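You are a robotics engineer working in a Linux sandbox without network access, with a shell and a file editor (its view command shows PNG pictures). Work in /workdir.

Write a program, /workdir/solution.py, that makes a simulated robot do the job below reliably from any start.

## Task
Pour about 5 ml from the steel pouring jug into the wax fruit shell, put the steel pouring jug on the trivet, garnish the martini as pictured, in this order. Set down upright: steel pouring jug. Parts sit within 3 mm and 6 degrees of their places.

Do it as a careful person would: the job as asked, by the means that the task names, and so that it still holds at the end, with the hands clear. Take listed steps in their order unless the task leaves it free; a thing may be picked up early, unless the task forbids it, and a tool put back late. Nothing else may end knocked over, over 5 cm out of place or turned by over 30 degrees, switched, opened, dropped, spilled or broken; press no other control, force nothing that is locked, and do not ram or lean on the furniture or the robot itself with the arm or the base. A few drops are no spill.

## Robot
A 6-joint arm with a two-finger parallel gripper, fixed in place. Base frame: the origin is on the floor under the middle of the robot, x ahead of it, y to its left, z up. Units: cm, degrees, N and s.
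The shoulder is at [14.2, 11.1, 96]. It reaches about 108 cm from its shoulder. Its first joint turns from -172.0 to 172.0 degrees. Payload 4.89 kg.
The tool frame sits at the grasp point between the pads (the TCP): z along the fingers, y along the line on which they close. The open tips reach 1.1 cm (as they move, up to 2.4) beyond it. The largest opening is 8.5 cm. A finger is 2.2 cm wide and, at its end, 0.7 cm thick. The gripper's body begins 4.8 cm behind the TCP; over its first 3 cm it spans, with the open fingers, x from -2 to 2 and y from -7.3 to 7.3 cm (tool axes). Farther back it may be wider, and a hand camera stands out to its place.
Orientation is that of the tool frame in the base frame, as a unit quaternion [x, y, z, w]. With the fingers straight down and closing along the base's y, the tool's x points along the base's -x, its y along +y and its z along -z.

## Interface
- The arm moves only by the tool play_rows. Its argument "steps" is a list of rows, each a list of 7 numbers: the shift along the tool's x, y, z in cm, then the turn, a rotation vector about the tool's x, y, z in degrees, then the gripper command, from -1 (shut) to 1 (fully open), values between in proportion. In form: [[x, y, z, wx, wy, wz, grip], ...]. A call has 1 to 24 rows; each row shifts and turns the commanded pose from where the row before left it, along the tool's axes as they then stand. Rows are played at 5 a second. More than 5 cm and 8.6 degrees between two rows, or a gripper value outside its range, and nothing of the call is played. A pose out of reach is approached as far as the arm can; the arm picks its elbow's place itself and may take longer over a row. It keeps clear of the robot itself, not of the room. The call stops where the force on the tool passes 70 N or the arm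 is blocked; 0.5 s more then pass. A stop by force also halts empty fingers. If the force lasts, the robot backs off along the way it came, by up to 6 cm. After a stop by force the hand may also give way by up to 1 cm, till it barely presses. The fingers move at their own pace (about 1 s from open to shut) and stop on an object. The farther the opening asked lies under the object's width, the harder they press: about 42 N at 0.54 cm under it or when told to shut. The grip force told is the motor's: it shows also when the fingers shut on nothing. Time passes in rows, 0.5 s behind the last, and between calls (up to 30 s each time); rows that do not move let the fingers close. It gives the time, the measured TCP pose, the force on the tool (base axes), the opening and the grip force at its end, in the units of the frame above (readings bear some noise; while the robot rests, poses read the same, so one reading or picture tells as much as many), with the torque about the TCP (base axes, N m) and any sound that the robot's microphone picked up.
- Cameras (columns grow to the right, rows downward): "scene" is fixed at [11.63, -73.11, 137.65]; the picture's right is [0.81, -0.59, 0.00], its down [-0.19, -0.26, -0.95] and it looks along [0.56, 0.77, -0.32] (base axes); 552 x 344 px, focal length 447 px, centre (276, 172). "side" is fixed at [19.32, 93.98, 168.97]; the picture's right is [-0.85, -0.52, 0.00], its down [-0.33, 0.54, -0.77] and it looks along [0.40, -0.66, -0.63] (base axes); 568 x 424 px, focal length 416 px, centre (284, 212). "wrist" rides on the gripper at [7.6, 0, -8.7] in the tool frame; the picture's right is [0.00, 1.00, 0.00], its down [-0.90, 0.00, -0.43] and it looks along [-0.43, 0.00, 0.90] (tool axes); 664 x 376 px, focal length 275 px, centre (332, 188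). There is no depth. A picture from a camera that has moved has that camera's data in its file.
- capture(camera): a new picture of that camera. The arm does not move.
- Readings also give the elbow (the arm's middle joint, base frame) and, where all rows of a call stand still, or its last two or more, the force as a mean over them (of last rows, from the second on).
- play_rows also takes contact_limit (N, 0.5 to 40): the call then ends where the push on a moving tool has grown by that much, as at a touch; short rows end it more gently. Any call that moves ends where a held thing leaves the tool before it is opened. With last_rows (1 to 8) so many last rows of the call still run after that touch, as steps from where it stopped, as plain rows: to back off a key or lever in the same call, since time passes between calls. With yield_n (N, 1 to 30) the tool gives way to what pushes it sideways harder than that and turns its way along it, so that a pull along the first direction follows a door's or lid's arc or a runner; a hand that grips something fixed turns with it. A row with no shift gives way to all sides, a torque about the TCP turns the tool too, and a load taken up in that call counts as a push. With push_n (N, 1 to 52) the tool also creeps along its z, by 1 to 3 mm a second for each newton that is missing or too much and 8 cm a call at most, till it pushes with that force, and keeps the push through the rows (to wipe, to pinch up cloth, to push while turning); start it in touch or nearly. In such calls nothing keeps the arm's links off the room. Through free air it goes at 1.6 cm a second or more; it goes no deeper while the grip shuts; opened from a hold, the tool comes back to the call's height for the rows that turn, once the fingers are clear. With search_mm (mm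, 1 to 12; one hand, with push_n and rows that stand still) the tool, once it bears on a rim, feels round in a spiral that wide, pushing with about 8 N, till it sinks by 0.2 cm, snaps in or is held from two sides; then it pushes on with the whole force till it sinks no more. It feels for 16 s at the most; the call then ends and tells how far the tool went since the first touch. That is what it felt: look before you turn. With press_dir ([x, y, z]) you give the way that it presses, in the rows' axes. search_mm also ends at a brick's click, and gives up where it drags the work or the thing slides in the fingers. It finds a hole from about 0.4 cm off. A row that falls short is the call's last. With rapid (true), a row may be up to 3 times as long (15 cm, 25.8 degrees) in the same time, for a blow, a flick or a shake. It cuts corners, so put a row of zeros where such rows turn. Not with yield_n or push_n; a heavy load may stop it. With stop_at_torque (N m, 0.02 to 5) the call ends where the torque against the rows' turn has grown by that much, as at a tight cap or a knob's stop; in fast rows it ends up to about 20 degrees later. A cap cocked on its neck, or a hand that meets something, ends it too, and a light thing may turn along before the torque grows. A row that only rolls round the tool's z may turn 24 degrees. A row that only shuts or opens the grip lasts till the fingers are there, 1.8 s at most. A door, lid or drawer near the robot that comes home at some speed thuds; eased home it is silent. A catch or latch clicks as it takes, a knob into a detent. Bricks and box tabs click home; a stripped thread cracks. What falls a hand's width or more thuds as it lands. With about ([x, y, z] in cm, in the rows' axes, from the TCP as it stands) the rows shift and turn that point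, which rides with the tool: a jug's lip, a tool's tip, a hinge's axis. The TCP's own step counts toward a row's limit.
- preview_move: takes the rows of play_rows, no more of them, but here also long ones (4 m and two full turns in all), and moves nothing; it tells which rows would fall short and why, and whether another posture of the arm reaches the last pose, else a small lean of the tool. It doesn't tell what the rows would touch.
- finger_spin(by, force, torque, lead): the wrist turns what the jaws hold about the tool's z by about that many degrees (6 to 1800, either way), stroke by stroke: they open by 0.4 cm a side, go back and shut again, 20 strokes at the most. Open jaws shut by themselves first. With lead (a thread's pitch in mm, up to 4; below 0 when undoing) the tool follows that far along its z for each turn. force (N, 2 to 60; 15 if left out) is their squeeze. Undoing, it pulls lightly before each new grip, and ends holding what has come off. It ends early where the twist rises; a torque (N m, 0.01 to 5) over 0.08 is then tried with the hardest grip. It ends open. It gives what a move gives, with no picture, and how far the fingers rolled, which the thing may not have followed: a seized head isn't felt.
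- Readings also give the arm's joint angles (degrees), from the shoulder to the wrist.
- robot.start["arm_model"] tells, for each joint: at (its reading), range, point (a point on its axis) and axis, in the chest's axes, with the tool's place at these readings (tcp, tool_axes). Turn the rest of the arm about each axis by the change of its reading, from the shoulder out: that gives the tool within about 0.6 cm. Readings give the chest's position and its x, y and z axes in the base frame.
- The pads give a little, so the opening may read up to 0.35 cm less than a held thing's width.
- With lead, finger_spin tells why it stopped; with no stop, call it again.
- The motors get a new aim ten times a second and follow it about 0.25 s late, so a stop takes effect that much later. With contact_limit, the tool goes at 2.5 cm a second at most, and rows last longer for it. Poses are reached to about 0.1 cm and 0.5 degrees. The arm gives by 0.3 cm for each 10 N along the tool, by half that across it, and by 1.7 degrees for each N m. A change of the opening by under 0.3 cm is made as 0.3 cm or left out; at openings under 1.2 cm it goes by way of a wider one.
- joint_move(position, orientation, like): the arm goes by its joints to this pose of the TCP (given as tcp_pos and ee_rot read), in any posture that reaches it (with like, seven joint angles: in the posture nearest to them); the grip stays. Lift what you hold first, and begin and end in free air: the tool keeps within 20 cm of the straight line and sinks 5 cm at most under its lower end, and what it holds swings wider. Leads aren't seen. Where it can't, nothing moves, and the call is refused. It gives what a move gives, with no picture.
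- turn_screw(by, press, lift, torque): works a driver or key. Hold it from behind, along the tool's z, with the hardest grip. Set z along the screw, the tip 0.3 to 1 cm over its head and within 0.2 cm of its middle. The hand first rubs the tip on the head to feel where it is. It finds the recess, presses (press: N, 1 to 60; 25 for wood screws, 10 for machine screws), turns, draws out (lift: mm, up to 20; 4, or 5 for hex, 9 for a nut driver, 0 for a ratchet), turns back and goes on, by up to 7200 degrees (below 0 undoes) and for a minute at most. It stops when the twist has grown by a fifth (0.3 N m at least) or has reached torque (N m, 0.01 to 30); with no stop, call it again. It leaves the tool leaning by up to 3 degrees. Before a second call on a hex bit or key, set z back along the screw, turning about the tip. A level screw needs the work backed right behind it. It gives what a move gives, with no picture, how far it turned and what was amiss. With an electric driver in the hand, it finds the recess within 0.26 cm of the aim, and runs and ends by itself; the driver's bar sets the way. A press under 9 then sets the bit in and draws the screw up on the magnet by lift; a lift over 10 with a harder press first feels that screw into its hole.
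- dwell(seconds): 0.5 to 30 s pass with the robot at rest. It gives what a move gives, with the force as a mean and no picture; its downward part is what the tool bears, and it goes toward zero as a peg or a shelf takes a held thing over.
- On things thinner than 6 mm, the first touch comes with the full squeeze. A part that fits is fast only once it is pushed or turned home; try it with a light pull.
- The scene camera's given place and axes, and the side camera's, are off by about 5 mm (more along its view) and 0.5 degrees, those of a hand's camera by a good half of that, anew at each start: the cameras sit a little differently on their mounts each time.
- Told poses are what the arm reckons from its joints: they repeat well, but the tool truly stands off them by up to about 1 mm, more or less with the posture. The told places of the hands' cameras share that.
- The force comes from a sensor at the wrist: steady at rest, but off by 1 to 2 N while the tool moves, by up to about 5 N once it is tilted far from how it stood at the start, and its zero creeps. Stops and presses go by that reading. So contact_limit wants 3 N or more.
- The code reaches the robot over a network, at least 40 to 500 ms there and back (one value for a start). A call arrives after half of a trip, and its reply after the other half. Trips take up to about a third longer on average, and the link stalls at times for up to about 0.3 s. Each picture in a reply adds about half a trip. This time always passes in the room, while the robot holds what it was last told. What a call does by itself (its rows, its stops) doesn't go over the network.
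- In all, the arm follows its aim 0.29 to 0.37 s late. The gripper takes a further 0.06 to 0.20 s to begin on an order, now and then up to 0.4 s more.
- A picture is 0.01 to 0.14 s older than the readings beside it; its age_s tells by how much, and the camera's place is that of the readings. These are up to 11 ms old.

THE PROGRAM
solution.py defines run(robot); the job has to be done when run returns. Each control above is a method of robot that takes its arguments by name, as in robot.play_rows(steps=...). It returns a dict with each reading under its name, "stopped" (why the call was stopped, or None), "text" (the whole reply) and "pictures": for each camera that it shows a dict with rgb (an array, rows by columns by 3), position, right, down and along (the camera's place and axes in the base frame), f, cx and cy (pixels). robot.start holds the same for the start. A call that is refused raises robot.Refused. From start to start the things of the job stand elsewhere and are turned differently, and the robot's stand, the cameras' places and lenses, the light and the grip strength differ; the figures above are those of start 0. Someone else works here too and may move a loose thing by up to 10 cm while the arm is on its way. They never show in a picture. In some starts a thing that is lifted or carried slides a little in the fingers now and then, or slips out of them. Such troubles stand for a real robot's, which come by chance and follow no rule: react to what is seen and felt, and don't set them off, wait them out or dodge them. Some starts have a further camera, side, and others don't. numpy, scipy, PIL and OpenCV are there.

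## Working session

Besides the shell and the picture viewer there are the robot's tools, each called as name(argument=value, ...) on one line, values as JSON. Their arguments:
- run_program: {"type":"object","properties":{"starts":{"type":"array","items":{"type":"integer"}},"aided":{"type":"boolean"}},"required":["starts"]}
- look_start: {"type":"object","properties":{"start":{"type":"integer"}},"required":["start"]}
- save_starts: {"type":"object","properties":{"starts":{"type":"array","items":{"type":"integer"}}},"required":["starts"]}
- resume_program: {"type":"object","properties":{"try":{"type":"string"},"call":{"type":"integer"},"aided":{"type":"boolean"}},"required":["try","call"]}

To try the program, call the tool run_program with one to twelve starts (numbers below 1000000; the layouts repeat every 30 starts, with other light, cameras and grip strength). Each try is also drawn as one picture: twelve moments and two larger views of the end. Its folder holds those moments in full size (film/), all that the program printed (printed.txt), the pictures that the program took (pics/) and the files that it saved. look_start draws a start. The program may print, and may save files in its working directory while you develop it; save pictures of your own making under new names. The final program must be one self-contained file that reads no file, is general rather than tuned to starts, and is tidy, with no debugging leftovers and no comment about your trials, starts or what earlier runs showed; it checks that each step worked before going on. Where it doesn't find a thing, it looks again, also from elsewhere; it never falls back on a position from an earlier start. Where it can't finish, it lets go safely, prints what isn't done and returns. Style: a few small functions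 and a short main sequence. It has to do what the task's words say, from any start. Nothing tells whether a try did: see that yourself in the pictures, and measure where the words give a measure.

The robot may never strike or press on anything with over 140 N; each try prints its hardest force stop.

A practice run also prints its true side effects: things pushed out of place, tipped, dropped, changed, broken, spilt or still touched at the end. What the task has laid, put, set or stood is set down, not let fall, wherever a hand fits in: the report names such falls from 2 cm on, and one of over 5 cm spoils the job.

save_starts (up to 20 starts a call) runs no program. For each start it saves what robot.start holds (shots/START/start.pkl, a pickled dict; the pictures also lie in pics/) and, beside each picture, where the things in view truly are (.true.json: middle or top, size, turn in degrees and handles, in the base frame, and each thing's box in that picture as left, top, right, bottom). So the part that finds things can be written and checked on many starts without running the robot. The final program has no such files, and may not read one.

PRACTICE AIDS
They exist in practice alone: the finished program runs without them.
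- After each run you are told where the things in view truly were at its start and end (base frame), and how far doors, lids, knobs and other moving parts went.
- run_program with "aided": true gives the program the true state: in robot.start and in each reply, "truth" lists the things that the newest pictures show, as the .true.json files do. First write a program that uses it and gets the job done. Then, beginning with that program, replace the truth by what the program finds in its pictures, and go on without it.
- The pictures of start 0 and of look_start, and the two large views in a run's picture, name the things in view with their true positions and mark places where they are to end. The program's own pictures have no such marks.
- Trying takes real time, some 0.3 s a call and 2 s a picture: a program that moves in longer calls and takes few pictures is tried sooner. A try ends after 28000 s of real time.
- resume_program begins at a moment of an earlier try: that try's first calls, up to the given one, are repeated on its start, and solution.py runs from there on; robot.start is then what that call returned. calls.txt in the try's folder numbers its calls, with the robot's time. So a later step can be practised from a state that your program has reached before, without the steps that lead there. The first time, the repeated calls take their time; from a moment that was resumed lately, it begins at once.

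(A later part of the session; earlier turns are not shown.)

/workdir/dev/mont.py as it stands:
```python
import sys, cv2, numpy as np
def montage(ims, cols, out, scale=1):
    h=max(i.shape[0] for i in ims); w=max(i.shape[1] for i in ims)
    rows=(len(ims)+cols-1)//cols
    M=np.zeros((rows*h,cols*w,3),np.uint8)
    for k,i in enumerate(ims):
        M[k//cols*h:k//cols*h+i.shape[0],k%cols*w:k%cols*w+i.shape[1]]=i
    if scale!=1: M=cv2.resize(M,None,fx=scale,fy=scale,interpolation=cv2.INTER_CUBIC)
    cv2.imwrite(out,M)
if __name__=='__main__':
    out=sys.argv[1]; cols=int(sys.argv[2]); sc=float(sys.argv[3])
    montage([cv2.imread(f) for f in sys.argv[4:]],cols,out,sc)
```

```bash
cd /workdir; python3 - <<'E'
import json,pickle,glob
for s in [2,4,8,24]:
    T={}
    for f in glob.glob(f'shots/{s}/pics/*.true.json'):
        for t in json.load(open(f))['things']: T[t['name']]=t
    print(s)
    for n,t in T.items(): 
        t.pop('box',None); print('  ',t)
E
python3 dev/mont.py dev/m.png 3 1 shots/{1,2,3,4,5,6,7,8,9,10,11,12}/pics/000_scene.png
```

```text
2
   {'name': 'steel pouring jug', 'centre': [63.6, -21.1, 97.8], 'size': [14.8, 10.4, 15.5], 'yaw': 32.0, 'tilt': 0, 'foot_top_z': [90.0, 105.5], 'handles': [[57.4, -24.9, 100.0]]}
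   {'name': 'wax fruit shell', 'centre': [62.8, 0.3, 91.1], 'size': [4.3, 4.3, 2.1], 'yaw': -73.0, 'tilt': 0, 'foot_top_z': [90.0, 92.1]}
   {'name': 'trivet', 'top': [86.5, -34.5, 91.8], 'size': [12.2, 12.2], 'yaw': -90.0}
   {'name': 'serving board', 'centre': [63.4, 18.1, 90.9], 'size': [24.0, 14.0, 1.8], 'yaw': -97.0, 'tilt': 0, 'foot_top_z': [90.0, 91.8]}
   {'name': 'martini candle', 'centre': [72.1, 50.3, 99.9], 'size': [9.7, 9.6, 17.1], 'yaw': 79.0, 'tilt': 0, 'foot_top_z': [91.4, 108.5]}
   {'name': 'shot glass candle', 'centre': [62.8, 50.6, 95.6], 'size': [4.3, 4.3, 8.4], 'yaw': 86.0, 'tilt': 0, 'foot_top_z': [91.4, 99.8]}
   {'name': 'wax cream swirl', 'centre': [73.1, 41.6, 92.4], 'size': [3.2, 3.2, 2.0], 'yaw': 83.0, 'tilt': 0, 'foot_top_z': [91.4, 93.4]}
   {'name': 'name sign', 'centre': [56.7, 41.3, 92.4], 'size': [5.0, 0.3, 4.0], 'yaw': -93.0, 'tilt': 0, 'foot_top_z': [90.4, 94.4]}
   {'name': 'wax jasmine blossom', 'centre': [57.2, 50.3, 92.3], 'size': [3.6, 3.6, 4.0], 'yaw': -93.0, 'tilt': 0, 'foot_top_z': [90.3, 94.3]}
   {'name': 'wax lime slice', 'centre': [59.1, 56.7, 92.4], 'size': [0.6, 3.4, 3.4], 'yaw': -93.0, 'tilt': 0, 'foot_top_z': [90.7, 94.1]}
   {'name': 'striped wax straw', 'centre': [73.5, 38.3, 94.2], 'size': [0.6, 0.6, 8.0], 'yaw': -93.0, 'tilt': 0, 'foot_top_z': [90.2, 98.2]}
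   {'name': 'garnish board', 'centre': [65.6, 47.3, 90.7], 'size': [24.0, 24.0, 1.4], 'yaw': -93.0, 'tilt': 0, 'foot_top_z': [90.0, 91.4]}
4
   {'name': 'steel pouring jug', 'centre': [43.7, -19.9, 97.8], 'size': [14.8, 10.4, 15.5], 'yaw': 19.0, 'tilt': 0, 'foot_top_z': [90.0, 105.5], 'handles': [[36.9, -22.3, 100.0]]}
   {'name': 'wax fruit shell', 'centre': [47.8, -2.0, 91.1], 'size': [4.3, 4.3, 2.1], 'yaw': -84.0, 'tilt': 0, 'foot_top_z': [90.0, 92.1]}
   {'name': 'trivet', 'top': [66.5, -34.5, 91.8], 'size': [12.2, 12.2], 'yaw': -90.0}
   {'name': 'serving board', 'centre': [44.9, 17.3, 90.9], 'size': [24.0, 14.0, 1.8], 'yaw': 22.0, 'tilt': 0, 'foot_top_z': [90.0, 91.8]}
   {'name': 'martini candle', 'centre': [53.2, 72.4, 94.2], 'size': [9.7, 9.6, 17.1], 'yaw': -3.0, 'tilt': 86, 'foot_top_z': [87.5, 101.0]}
   {'name': 'shot glass candle', 'centre': [41.1, 30.2, 92.0], 'size': [4.3, 4.3, 8.4], 'yaw': -4.0, 'tilt': 86, 'foot_top_z': [89.3, 94.7]}
   {'name': 'wax cream swirl', 'centre': [47.7, 38.1, 92.4], 'size': [3.2, 3.2, 2.0], 'yaw': -3.0, 'tilt': 0, 'foot_top_z': [91.4, 93.4]}
   {'name': 'name sign', 'centre': [37.3, 42.6, 92.4], 'size': [5.0, 0.3, 4.0], 'yaw': -92.0, 'tilt': 0, 'foot_top_z': [90.4, 94.4]}
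   {'name': 'wax jasmine blossom', 'centre': [40.2, 61.6, 91.5], 'size': [3.6, 3.6, 4.0], 'yaw': -126.0, 'tilt': 43, 'foot_top_z': [88.6, 94.5]}
   {'name': 'wax lime slice', 'centre': [39.4, 58.0, 92.4], 'size': [0.6, 3.4, 3.4], 'yaw': -92.0, 'tilt': 0, 'foot_top_z': [90.7, 94.1]}
   {'name': 'striped wax straw', 'centre': [54.3, 40.0, 94.2], 'size': [0.6, 0.6, 8.0], 'yaw': -92.0, 'tilt': 0, 'foot_top_z': [90.2, 98.2]}
8
   {'name': 'steel pouring jug', 'centre': [49.0, 1.0, 97.8], 'size': [14.8, 10.4, 15.5], 'yaw': -28.0, 'tilt': 0, 'foot_top_z': [90.0, 105.5], 'handles': [[42.6, 4.4, 100.0]]}
   {'name': 'wax fruit shell', 'centre': [44.4, 16.8, 91.1], 'size': [4.3, 4.3, 2.1], 'yaw': -76.0, 'tilt': 0, 'foot_top_z': [90.0, 92.1]}
   {'name': 'trivet', 'centre': [66.5, -19.5, 90.9], 'size': [18.0, 18.0, 1.8], 'yaw': -90.0, 'tilt': 0, 'foot_top_z': [90.0, 91.8]}
   {'name': 'serving board', 'centre': [48.0, 34.6, 90.9], 'size': [24.0, 14.0, 1.8], 'yaw': -72.0, 'tilt': 0, 'foot_top_z': [90.0, 91.8]}
   {'name': 'martini candle', 'centre': [56.0, 76.5, 99.9], 'size': [9.7, 9.6, 17.1], 'yaw': -176.0, 'tilt': 0, 'foot_top_z': [91.4, 108.5]}
   {'name': 'shot glass candle', 'centre': [54.7, 47.5, 92.1], 'size': [4.3, 4.3, 8.4], 'yaw': 177.0, 'tilt': 86, 'foot_top_z': [89.1, 95.1]}
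   {'name': 'wax cream swirl', 'centre': [45.5, 72.9, 92.4], 'size': [3.2, 3.2, 2.0], 'yaw': 95.0, 'tilt': 0, 'foot_top_z': [91.4, 93.4]}
   {'name': 'name sign', 'centre': [37.4, 59.7, 92.4], 'size': [5.0, 0.3, 4.0], 'yaw': -92.0, 'tilt': 0, 'foot_top_z': [90.4, 94.4]}
   {'name': 'wax jasmine blossom', 'centre': [37.8, 68.6, 92.3], 'size': [3.6, 3.6, 4.0], 'yaw': -92.0, 'tilt': 0, 'foot_top_z': [90.3, 94.3]}
   {'name': 'wax lime slice', 'centre': [39.5, 75.1, 92.4], 'size': [0.6, 3.4, 3.4], 'yaw': -92.0, 'tilt': 0, 'foot_top_z': [90.7, 94.1]}
   {'name': 'striped wax straw', 'centre': [54.3, 56.9, 94.2], 'size': [0.6, 0.6, 8.0], 'yaw': -92.0, 'tilt': 0, 'foot_top_z': [90.2, 98.2]}
   {'name': 'waxy teaspoon', 'centre': [67.1, 12.5, 90.7], 'size': [14.5, 3.1, 1.4], 'yaw': -1.0, 'tilt': 0, 'foot_top_z': [90.0, 91.4], 'handles': [[64.6, 12.5, 90.9]]}
   {'name': 'dial thermometer', 'centre': [86.2, -27.3, 100.7], 'size': [4.8, 4.8, 19.8], 'yaw': -90.0, 'tilt': 2, 'foot_top_z': [90.7, 110.7]}
24
   {'name': 'steel pouring jug', 'centre': [52.4, -21.6, 97.8], 'size': [14.8, 10.4, 15.5], 'yaw': -9.0, 'tilt': 0, 'foot_top_z': [90.0, 105.5], 'handles': [[45.3, -20.4, 100.0]]}
   {'name': 'wax fruit shell', 'centre': [52.4, -8.6, 91.1], 'size': [4.3, 4.3, 2.1], 'yaw': -108.0, 'tilt': 0, 'foot_top_z': [90.0, 92.1]}
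   {'name': 'trivet', 'top': [71.5, -39.5, 91.8], 'size': [12.2, 12.2], 'yaw': -90.0}
   {'name': 'serving board', 'centre': [47.9, 15.4, 90.9], 'size': [24.0, 14.0, 1.8], 'yaw': 112.0, 'tilt': 0, 'foot_top_z': [90.0, 91.8]}
   {'name': 'martini candle', 'centre': [55.4, 44.9, 99.9], 'size': [9.7, 9.6, 17.1], 'yaw': 81.0, 'tilt': 0, 'foot_top_z': [91.4, 108.5]}
   {'name': 'shot glass candle', 'centre': [46.8, 35.4, 95.6], 'size': [4.3, 4.3, 8.4], 'yaw': 99.0, 'tilt': 0, 'foot_top_z': [91.4, 99.8]}
   {'name': 'wax cream swirl', 'centre': [44.5, 57.4, 91.7], 'size': [3.2, 3.2, 2.0], 'yaw': 116.0, 'tilt': 32, 'foot_top_z': [89.7, 93.6]}
   {'name': 'name sign', 'centre': [42.5, 37.5, 92.4], 'size': [5.0, 0.3, 4.0], 'yaw': -90.0, 'tilt': 0, 'foot_top_z': [90.4, 94.4]}
   {'name': 'wax jasmine blossom', 'centre': [37.1, 41.1, 91.0], 'size': [3.6, 3.6, 4.0], 'yaw': -88.0, 'tilt': 65, 'foot_top_z': [87.8, 94.1]}
   {'name': 'wax lime slice', 'centre': [44.0, 53.0, 92.4], 'size': [0.6, 3.4, 3.4], 'yaw': -90.0, 'tilt': 0, 'foot_top_z': [90.7, 94.1]}
   {'name': 'striped wax straw', 'centre': [59.5, 35.5, 94.2], 'size': [0.6, 0.6, 8.0], 'yaw': -90.0, 'tilt': 0, 'foot_top_z': [90.2, 98.2]}
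   {'name': 'martini leaflet', 'centre': [74.6, 21.8, 103.3], 'size': [42.0, 19.3, 26.5], 'yaw': -91.0, 'tilt': 0, 'foot_top_z': [90.0, 116.5]}
   {'name': 'waxy teaspoon', 'centre': [72.1, -7.5, 90.7], 'size': [14.5, 3.1, 1.4], 'yaw': -1.0, 'tilt': 0, 'foot_top_z': [90.0, 91.4], 'handles': [[69.6, -7.5, 90.9]]}
```

View /workdir/dev/m.png

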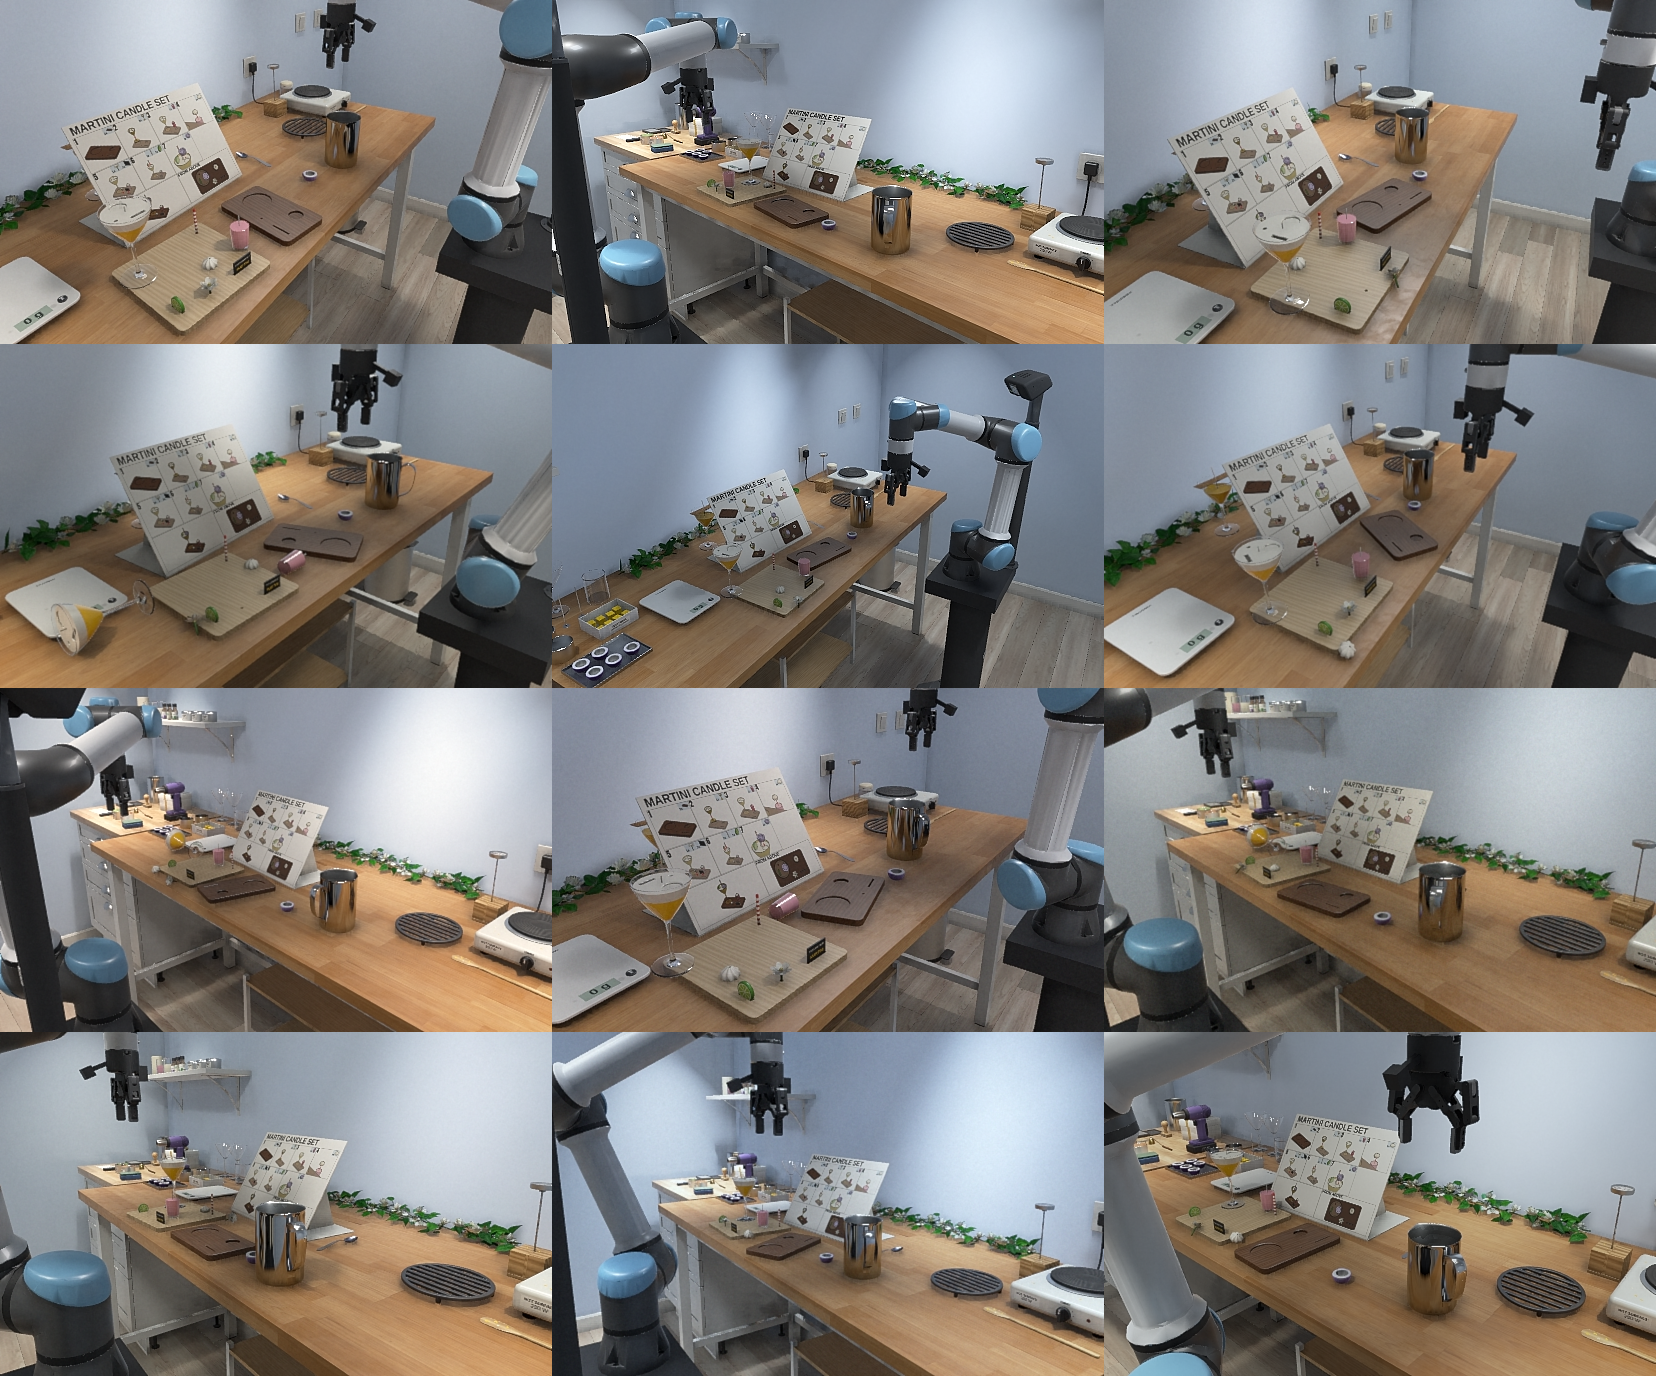

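```bash
cd /workdir; ls -R runs | head -30; python3 dev/mont.py dev/m.png 2 1.5 runs/003_start2/pics/000_{scene,wrist,side}.png
```

```text
runs:
003_start2

runs/003_start2:
pics

runs/003_start2/pics:
000_scene.json
000_scene.png
000_side.json
000_side.png
000_wrist.json
000_wrist.png
```

View /workdir/dev/m.png

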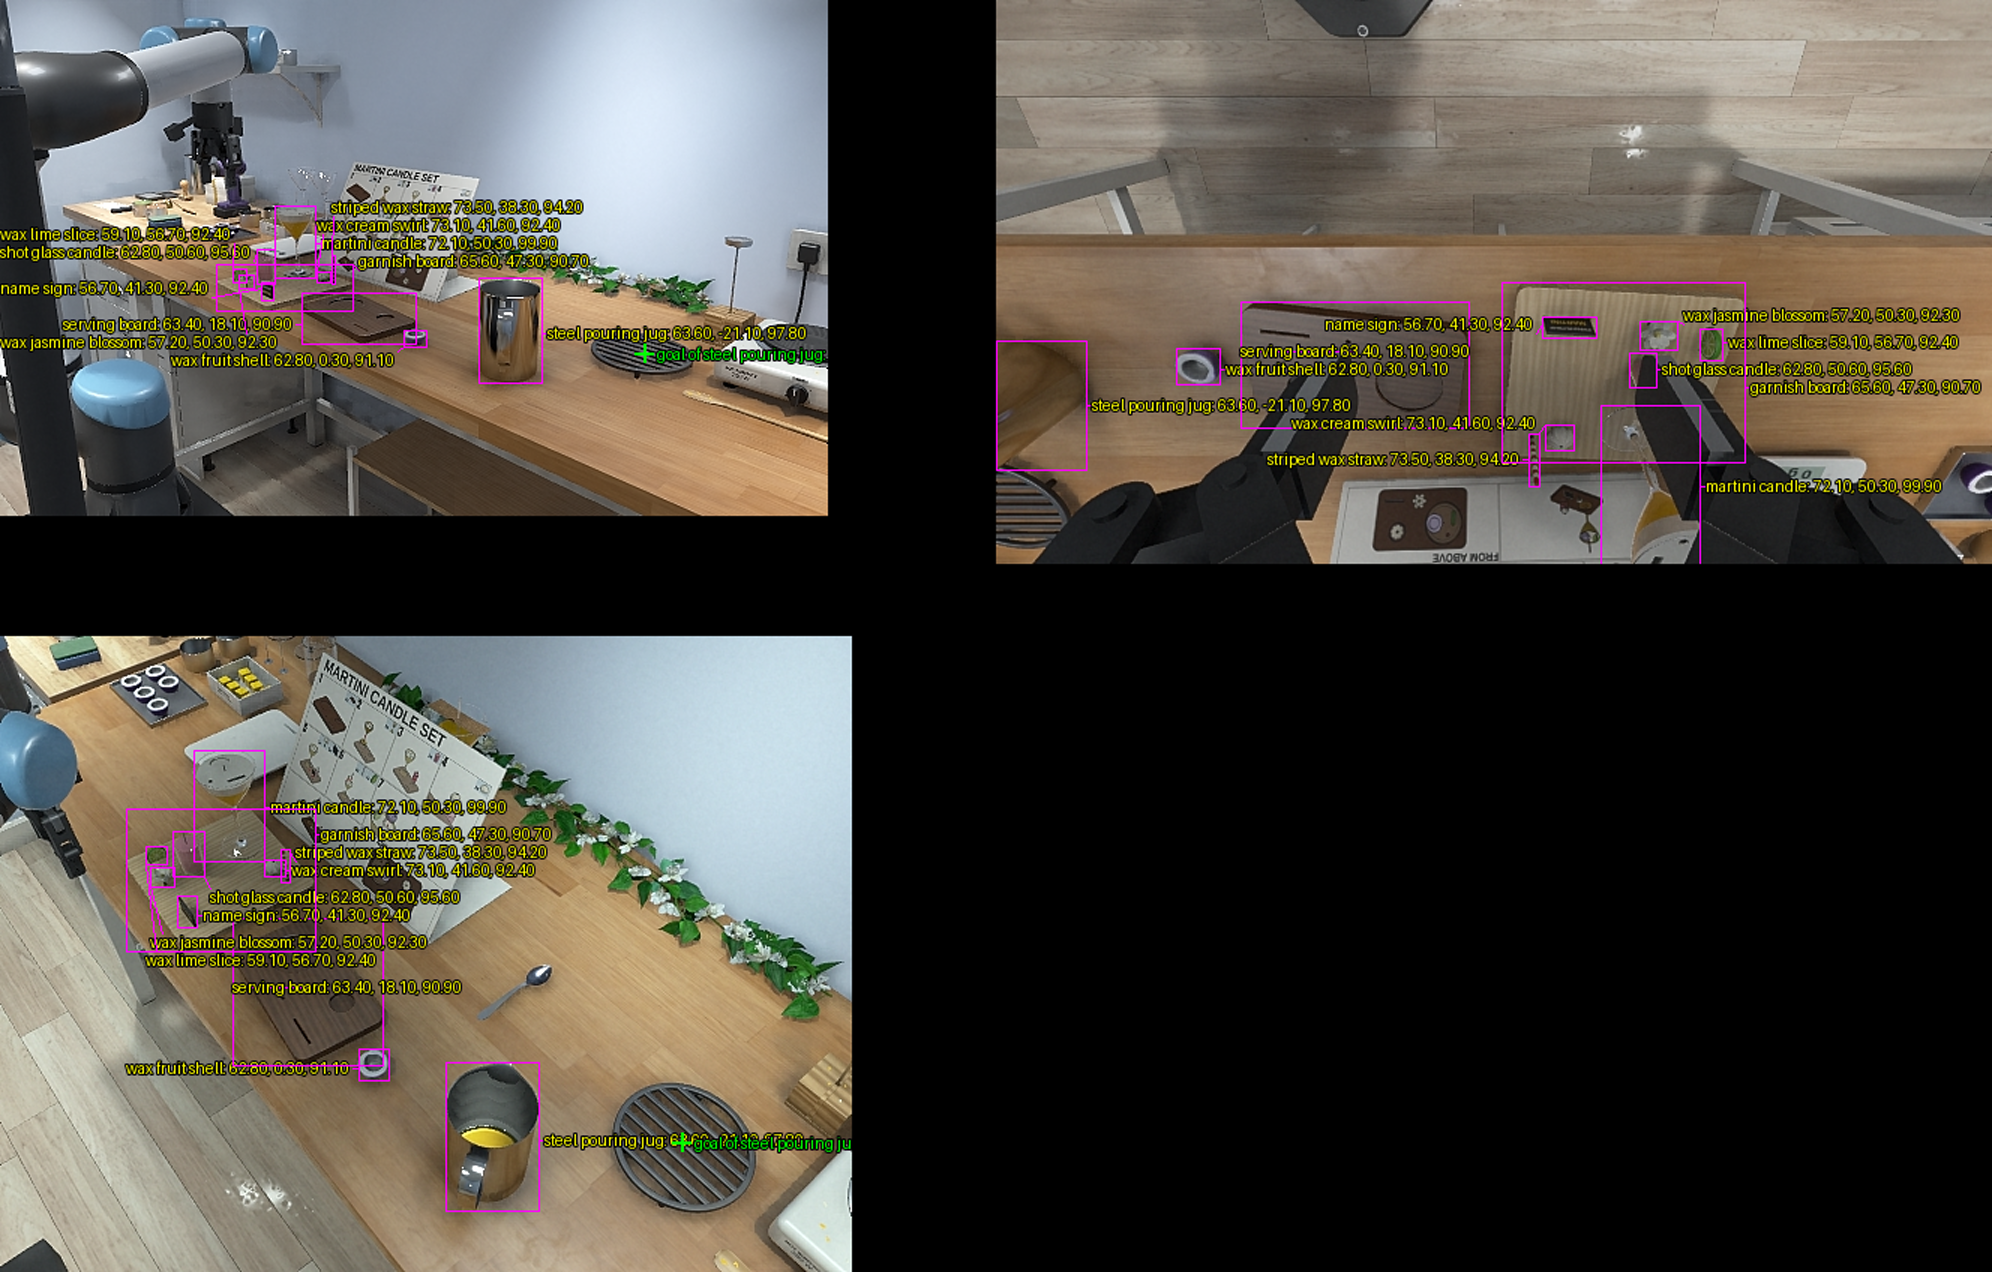

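```bash
cd /workdir; cat > dev/base0.py <<'E'
import numpy as np, cv2, json, time, os, pickle
from scipy.spatial.transform import Rotation as Rot
np.set_printoptions(precision=2,suppress=True,linewidth=200)
def unit(v):
    v=np.asarray(v,float); return v/np.linalg.norm(v)
def rot(axis,deg): return Rot.from_rotvec(unit(axis)*np.radians(deg)).as_matrix()
DOWN=np.diag([-1.,1,-1])
CAMP=np.array([7.6,0,-8.7]); CAMR=np.array([[0,1,0],[-.9032,0,-.4293],[-.4293,0,.9032]]).T
class Arm:
    def __init__(s,robot):
        s.r=robot; s.grip=1.; s.take(robot.start)
    def take(s,rep):
        s.last=rep; s.p=np.array(rep['tcp_pos'],float); s.R=Rot.from_quat(rep['ee_rot']).as_matrix(); return rep
    def rows(s,p,R,step=4.5,turn=8.):
        w=Rot.from_matrix(s.R.T@R).as_rotvec(degrees=True)
        n=int(max(1,np.ceil(np.linalg.norm(p-s.p)/step),np.ceil(np.linalg.norm(w)/turn)))
        out=[];Rk=s.R
        for k in range(n):
            out.append([*(Rk.T@(p-s.p)/n),*(w/n),s.grip]); Rk=Rk@Rot.from_rotvec(w/n,degrees=True).as_matrix()
        return [[float(x) for x in r] for r in out]
    def go(s,p,R=None,step=4.5,turn=8.,**kw):
        p=np.asarray(p,float); R=s.R if R is None else R
        rows=s.rows(p,R,step,turn)
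        for i in range(0,len(rows),24):
            rep=s.take(s.r.play_rows(steps=rows[i:i+24],**kw))
            if rep['stopped']: print('STOP',rep['stopped']); break
        print('go',p,'err',s.p-p,Rot.from_matrix(s.R@R.T).as_rotvec(degrees=True),'t',rep['time_s'],'F',rep['force'],'q',rep['joint angles'], 'pics',list(rep.get('pictures',{})))
        return rep
    def cam_pose(s,eye,target,right):
        a=unit(np.subtract(target,eye)); r=unit(right-a*np.dot(right,a)); d=np.cross(a,r)
        R=np.array([r,d,a]).T@CAMR.T
        return np.asarray(eye)-R@CAMP,R
    def snap(s,cam='wrist'):
        rep=s.r.capture(camera=cam); return rep['pictures'][cam]
E
cat > dev/e1.py <<'E'
def run(robot):
    a=Arm(robot)
    print(os.getcwd(), os.listdir('.'))
    print([m for m in dir(robot) if not m.startswith('_')])
    a.go([50,15,125],DOWN)
    print(a.last['text'])
    Y=np.array([0,1.,0])
    for eye,t in [([45,21.8,118],[72,21.8,104]),([54,32,119],[74,32,110]),([54,12,119],[74,12,110]),([52,12,110],[70,12,100]),([52,30,112],[70,30,101])]:
        a.go(*a.cam_pose(eye,t,Y)); a.snap()
    print(a.last['text'])
E
cat dev/base0.py dev/e1.py > solution.py
```

```text
(no output)
```

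run_program(starts=[24], aided=true)

```text
start 24: the program ran to its end; ended at 10 s after 11 calls; force stops 0; side effects: none; picture: runs/004_start24/film.png
truly, at the start (base frame, cm): steel pouring jug middle [52.4, -21.6, 97.8], turned -9.0 degrees; wax fruit shell middle [52.4, -8.6, 91.1], turned -108.0 degrees; trivet top [71.5, -39.5, 91.8], turned -90.0 degrees; serving board middle [47.9, 15.4, 90.9], turned 112.0 degrees; martini candle middle [55.4, 44.9, 99.9], turned 81.0 degrees; shot glass candle middle [46.8, 35.4, 95.6], turned 99.0 degrees; wax cream swirl middle [44.5, 57.4, 91.7], turned 116.0 degrees; name sign middle [42.5, 37.5, 92.4], turned -90.0 degrees; wax jasmine blossom middle [37.1, 41.1, 91.0], turned -88.0 degrees; wax lime slice middle [44.0, 53.0, 92.4], turned -90.0 degrees; striped wax straw middle [59.5, 35.5, 94.2], turned -90.0 degrees; martini leaflet middle [74.6, 21.8, 103.3], turned -91.0 degrees; waxy teaspoon middle [72.1, -7.5, 90.7], turned -1.0 degrees
truly, at the end (base frame, cm): steel pouring jug middle [52.4, -21.6, 97.8], turned -9.0 degrees; wax fruit shell middle [52.4, -8.6, 91.1], turned -108.0 degrees; trivet top [71.5, -39.5, 91.8], turned -90.0 degrees; serving board middle [47.9, 15.4, 90.9], turned 112.0 degrees; martini candle middle [55.4, 44.9, 99.9], turned 81.0 degrees; shot glass candle middle [46.8, 35.4, 95.6], turned 99.0 degrees; wax cream swirl middle [44.5, 57.4, 91.7], turned 116.0 degrees; name sign middle [42.5, 37.5, 92.4], turned -90.0 degrees; wax jasmine blossom middle [37.1, 41.1, 91.0], turned -88.0 degrees; wax lime slice middle [44.0, 53.0, 92.4], turned -90.0 degrees; striped wax straw middle [59.5, 35.5, 94.2], turned -90.0 degrees; martini leaflet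 middle [74.6, 21.8, 103.3], turned -91.0 degrees; garnish board middle [51.0, 44.0, 90.7], turned -90.0 degrees; cardboard wick holder middle [95.8, 33.4, 106.6], turned -90.0 degrees; cocktail glass candle middle [95.6, 33.3, 100.3], turned -90.0 degrees; kitchen scale tare button middle [64.4, 62.5, 91.9], slid to -0.0 (shut 0.0, open 0.2)
truly, parts that move: kitchen scale tare button slides from 0 (shut) to 2 (open) mm: -0 at the start, -0 to -0 on the way, -0 at the end
/workdir/runs/004_start24 ['.link', 'solution.py', 'printed.txt', 'pics']
['Refused', 'start']
go [ 50.  15. 125.] err [-0.05 -0.01  0.01] [-0.23  0.11  0.  ] t 1.3 F [0.3, 0.0, -0.4] q [2.1, -4.2, 0.0, 78.2, 73.9, 90.2, 2.2] pics []
time_s: 1.3
tcp_pos: [49.95, 14.99, 125.01]
ee_rot: [0.0, 1.0, -0.002, -0.001]
force: [0.3, 0.0, -0.4]
torque: [0.0, 0.03, 0.01]
opening: 8.52
gripper_force: 0.1
joint angles: [2.1, -4.2, 0.0, 78.2, 73.9, 90.2, 2.2]
elbow: [2.8, 0.61, 138.39]
joints allow a turn about the tool's z of: [170.0, -170.0]
chest position: [-0.01, -0.01, 96.0]
chest axes: [[1.0, 0.0001, 0.0], [-0.0001, 1.0, 0.0], [0.0, 0.0, 1.0]]
go [ 56.31  21.8  115.66] err [0.1  0.01 0.14] [ 0.25  0.08 -0.04] t 3.0 F [0.5, -0.2, 0.0] q [12.6, -8.8, 0.0, 111.9, 139.5, 97.4, 10.3] pics []
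go [ 65.43  32.   117.29] err [-0.04  0.08 -0.06] [-0.04 -0.25  0.11] t 4.8 F [0.4, 0.1, -0.5] q [22.0, 8.7, 0.0, 94.0, 141.2, 104.1, 17.0] pics []
go [ 65.43  12.   117.29] err [-0.02 -0.12 -0.04] [ 0.11 -0.36  0.04] t 6.6 F [0.7, -0.7, 0.3] q [-2.1, -3.4, 0.0, 107.2, 144.4, 88.4, -1.6] pics []
go [ 63.24  12.   107.33] err [-0.08  0.01  0.07] [-0.29 -0.01  0.15] t 8.1 F [0.6, -0.3, 0.3] q [-1.8, -0.9, 0.0, 116.9, 151.5, 89.1, -1.7] pics []
go [ 63.12  30.   108.87] err [0.09 0.09 0.08] [ 0.1   0.38 -0.33] t 10.1 F [1.0, -0.7, -0.1] q [19.8, 8.8, 0.0, 102.0, 142.0, 100.7, 17.2] pics []
time_s: 10.1
tcp_pos: [63.21, 30.09, 108.95]
ee_rot: [0.003, 0.959, 0.0, 0.282]
force: [1.0, -0.7, -0.1]
torque: [0.12, 0.05, 0.04]
opening: 8.52
gripper_force: 0.0
joint angles: [19.8, 8.8, 0.0, 102.0, 142.0, 100.7, 17.2]
elbow: [11.89, 2.91, 137.98]
joints allow a turn about the tool's z of: [150.0, -190.0]
chest position: [-0.01, -0.01, 96.0]
chest axes: [[1.0, 0.0001, 0.0], [-0.0001, 1.0, 0.0], [0.0, 0.0, 1.0]]
```

```bash
cd /workdir; ls -la runs/004_start24 runs/004_start24/*/; cat runs/004_start24/calls.txt; python3 - <<'E'
import cv2,glob,sys
sys.path.insert(0,'dev')
from mont import montage
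fs=sorted(glob.glob('runs/004_start24/pics/*wrist.png'))[1:]
montage([cv2.imread(f)[::-1,::-1] for f in fs[1:]],2,'dev/m.png',1.5)
montage([cv2.imread(f)[::-1,::-1] for f in fs[:1]],1,'dev/m2.png',2.5)
E
```

```text
runs/004_start24:
total 1128
drwxr-xr-x 4 agent agent    4096 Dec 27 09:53 .
drwxr-xr-x 4 agent agent    4096 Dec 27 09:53 ..
-rw-r--r-- 1 agent agent     192 Jan  1  1970 calls.txt
drwxr-xr-x 2 agent agent    4096 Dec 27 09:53 film
-rw-r--r-- 1 agent agent 1123446 Jan  1  1970 film.png
drwxr-xr-x 2 agent agent    4096 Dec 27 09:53 pics
-rw-r--r-- 1 agent agent    1803 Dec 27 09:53 printed.txt
-rw-r--r-- 1 agent agent    2288 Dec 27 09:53 solution.py

runs/004_start24/film/:
total 3548
drwxr-xr-x 2 agent agent   4096 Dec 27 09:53 .
drwxr-xr-x 4 agent agent   4096 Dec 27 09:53 ..
-rw-r--r-- 1 agent agent 332403 Jan  1  1970 00_0s.png
-rw-r--r-- 1 agent agent 332403 Jan  1  1970 01_0s.png
-rw-r--r-- 1 agent agent 332403 Jan  1  1970 02_0s.png
-rw-r--r-- 1 agent agent 269405 Jan  1  1970 03_7s.png
-rw-r--r-- 1 agent agent 269405 Jan  1  1970 04_7s.png
-rw-r--r-- 1 agent agent 269405 Jan  1  1970 05_7s.png
-rw-r--r-- 1 agent agent 269405 Jan  1  1970 06_7s.png
-rw-r--r-- 1 agent agent 269405 Jan  1  1970 07_7s.png
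-rw-r--r-- 1 agent agent 269405 Jan  1  1970 08_7s.png
-rw-r--r-- 1 agent agent 328759 Jan  1  1970 09_10s.png
-rw-r--r-- 1 agent agent 328759 Jan  1  1970 10_10s.png
-rw-r--r-- 1 agent agent 328759 Jan  1  1970 11_10s.png

runs/004_start24/pics/:
total 2984
drwxr-xr-x 2 agent agent   4096 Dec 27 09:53 .
drwxr-xr-x 4 agent agent   4096 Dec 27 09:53 ..
-rw-r--r-- 1 agent agent    197 Jan  1  1970 000_scene.json
-rw-r--r-- 1 agent agent 331796 Jan  1  1970 000_scene.png
-rw-r--r-- 1 agent agent    194 Jan  1  1970 000_side.json
-rw-r--r-- 1 agent agent 363887 Jan  1  1970 000_side.png
-rw-r--r-- 1 agent agent    192 Jan  1  1970 000_wrist.json
-rw-r--r-- 1 agent agent 394296 Jan  1  1970 000_wrist.png
-rw-r--r-- 1 agent agent    193 Jan  1  1970 003_wrist.json
-rw-r--r-- 1 agent agent 382312 Jan  1  1970 003_wrist.png
-rw-r--r-- 1 agent agent    190 Jan  1  1970 005_wrist.json
-rw-r--r-- 1 agent agent 379075 Jan  1  1970 005_wrist.png
-rw-r--r-- 1 agent agent    194 Jan  1  1970 008_wrist.json
-rw-r--r-- 1 agent agent 383432 Jan  1  1970 008_wrist.png
-rw-r--r-- 1 agent agent    194 Jan  1  1970 010_wrist.json
-rw-r--r-- 1 agent agent 381812 Jan  1  1970 010_wrist.png
-rw-r--r-- 1 agent agent    193 Jan  1  1970 012_wrist.json
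-rw-r--r-- 1 agent agent 378728 Jan  1  1970 012_wrist.png
1 1.3 s play_rows
2 3.0 s play_rows
3 3.1 s capture
4 4.8 s play_rows
5 4.8 s capture
6 6.6 s play_rows
7 6.7 s capture
8 8.1 s play_rows
9 8.1 s capture
10 10.1 s play_rows
11 10.1 s capture
```

View /workdir/dev/m.png

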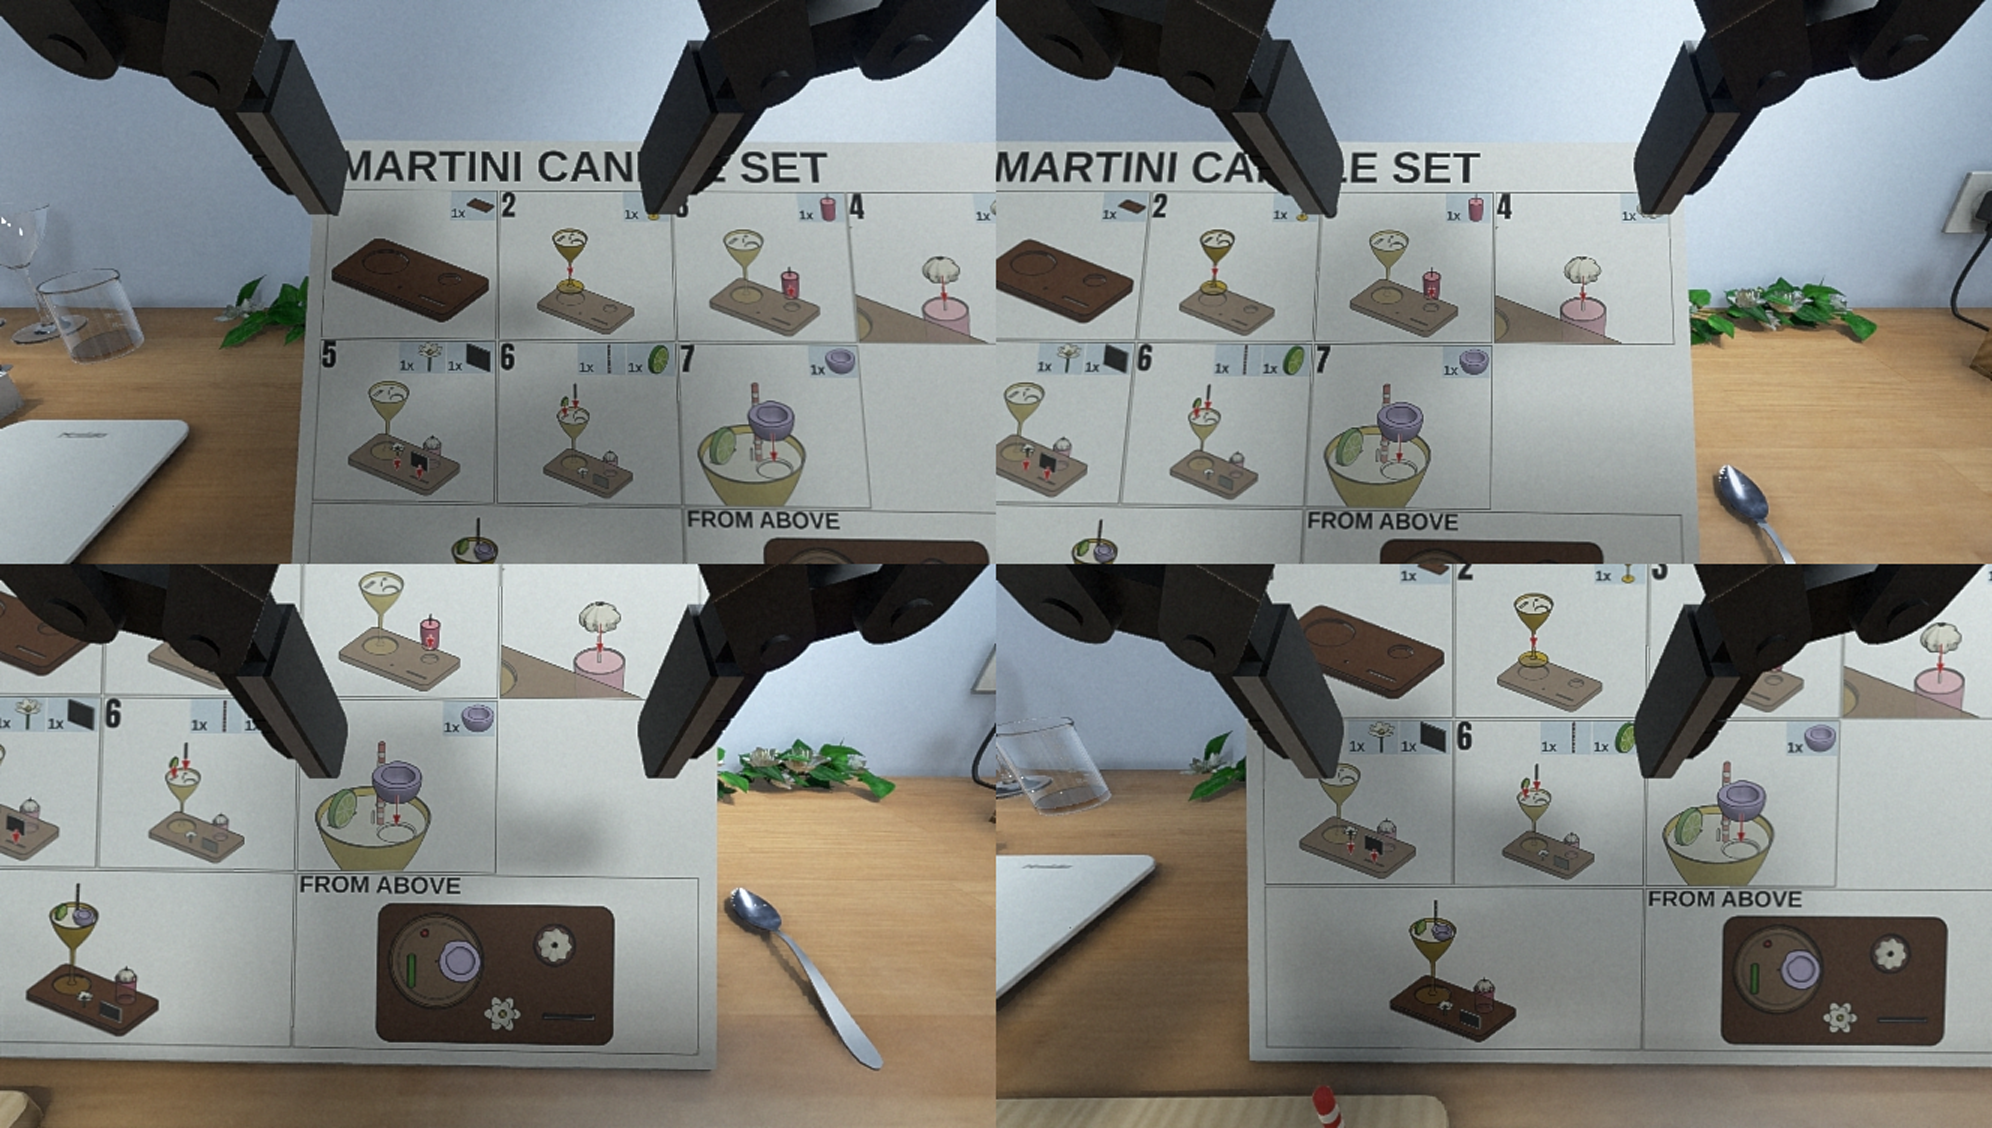

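View /workdir/dev/m2.png

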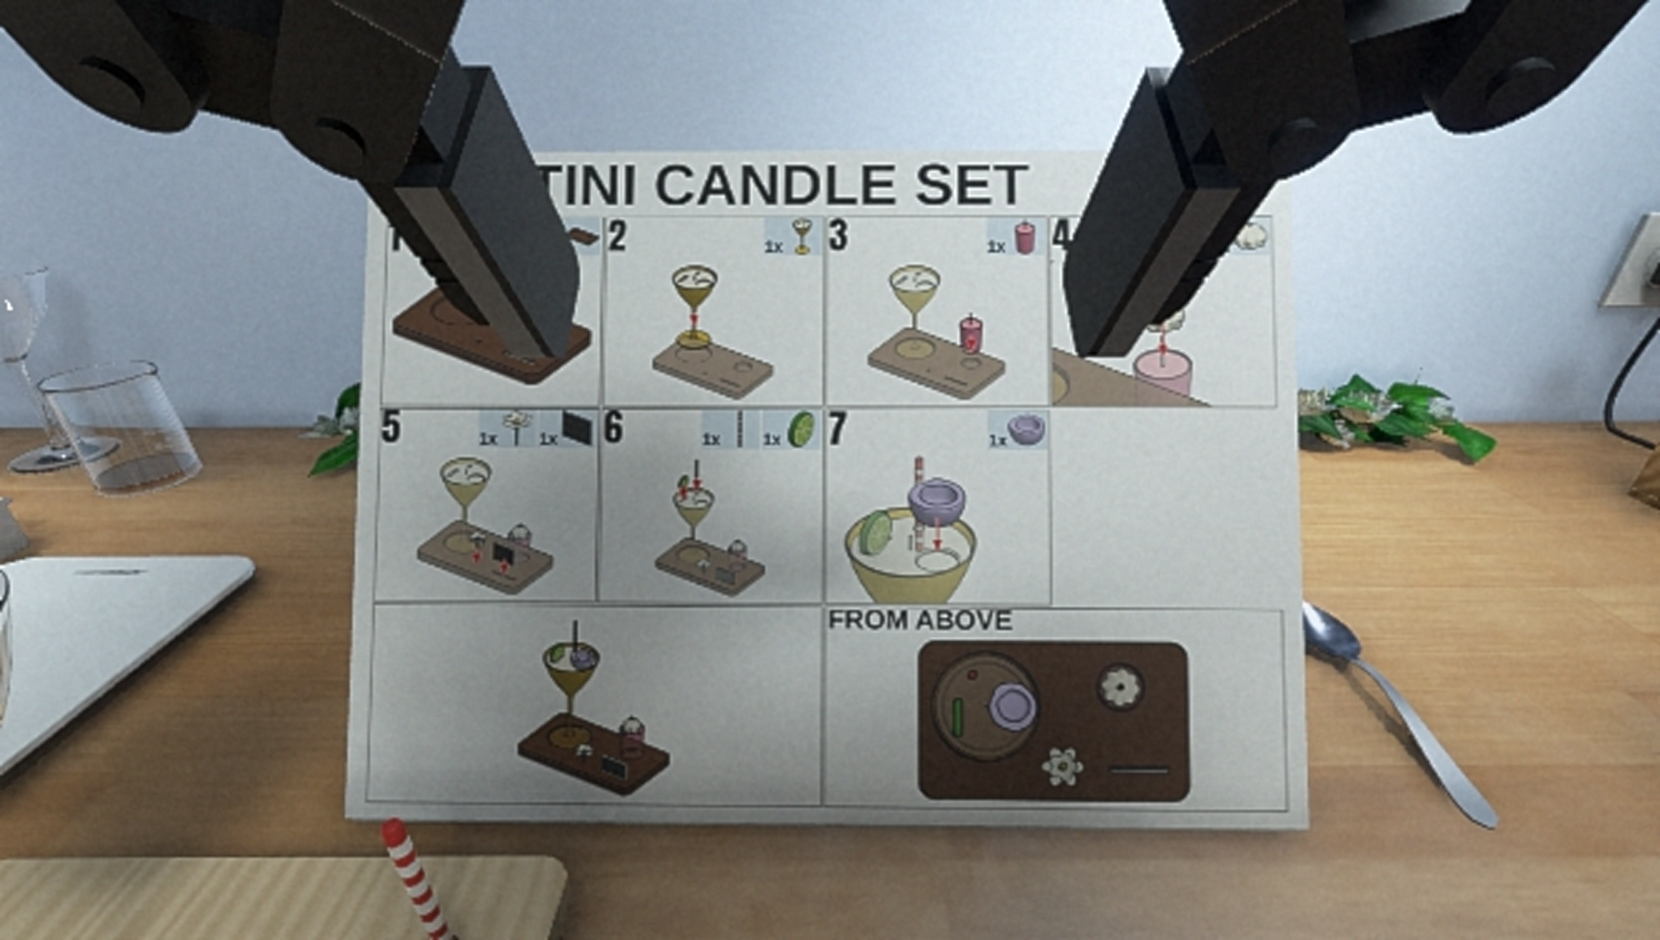

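```bash
cd /workdir; cat > dev/e1.py <<'E'
def run(robot):
    a=Arm(robot)
    Y=np.array([0,1.,0]); X=np.array([1.,0,0])
    a.go([45,0,128],DOWN)
    for k in range(3):
        r=robot.play_rows(steps=[[0,0,0,0,0,0,1]]); print(r['tcp_pos'],r['ee_rot'])
    for k in range(6):
        r=robot.play_rows(steps=[[0.03,0,0,0,0,0,1]]); print(r['tcp_pos'],r['ee_rot'])
    r=robot.dwell(seconds=2); print(r['tcp_pos'],r['ee_rot']); a.take(r)
    def look(eye,t,right=Y,via=None):
        p,R=a.cam_pose(eye,t,right)
        if via: 
            a.go([a.p[0],a.p[1],via]); a.go([p[0],p[1],via],R)
        a.go(p,R); a.snap()
    look([52.4,-21.6,123],[52.4,-21.6,90])
    look([52.4,-8.6,106],[52.4,-8.6,90],via=118)
    look([41,-8.6,101],[52.4,-8.6,91])
    look([47.9,15.4,112],[47.9,15.4,90],via=112)
    look([50,10,106],[50,10,90])
    look([46,21,106],[46,21,90])
    look([55.4,44.9,123],[55.4,44.9,90],via=120)
    look([44,44.9,119],[55.4,44.9,108])
    look([46.8,35.4,114],[46.8,35.4,90])
    look([37.1,41.1,108],[37.1,41.1,90])
    look([43,56,108],[43,56,90])
    look([30,56,100],[44.5,56,92])
    look([25,41,100],[38,41,92])
    look([28,37,102],[44,37,95])
    look([30,45,106],[55.4,44.9,100])
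E
cat dev/base0.py dev/e1.py > solution.py
```

```text
(no output)
```

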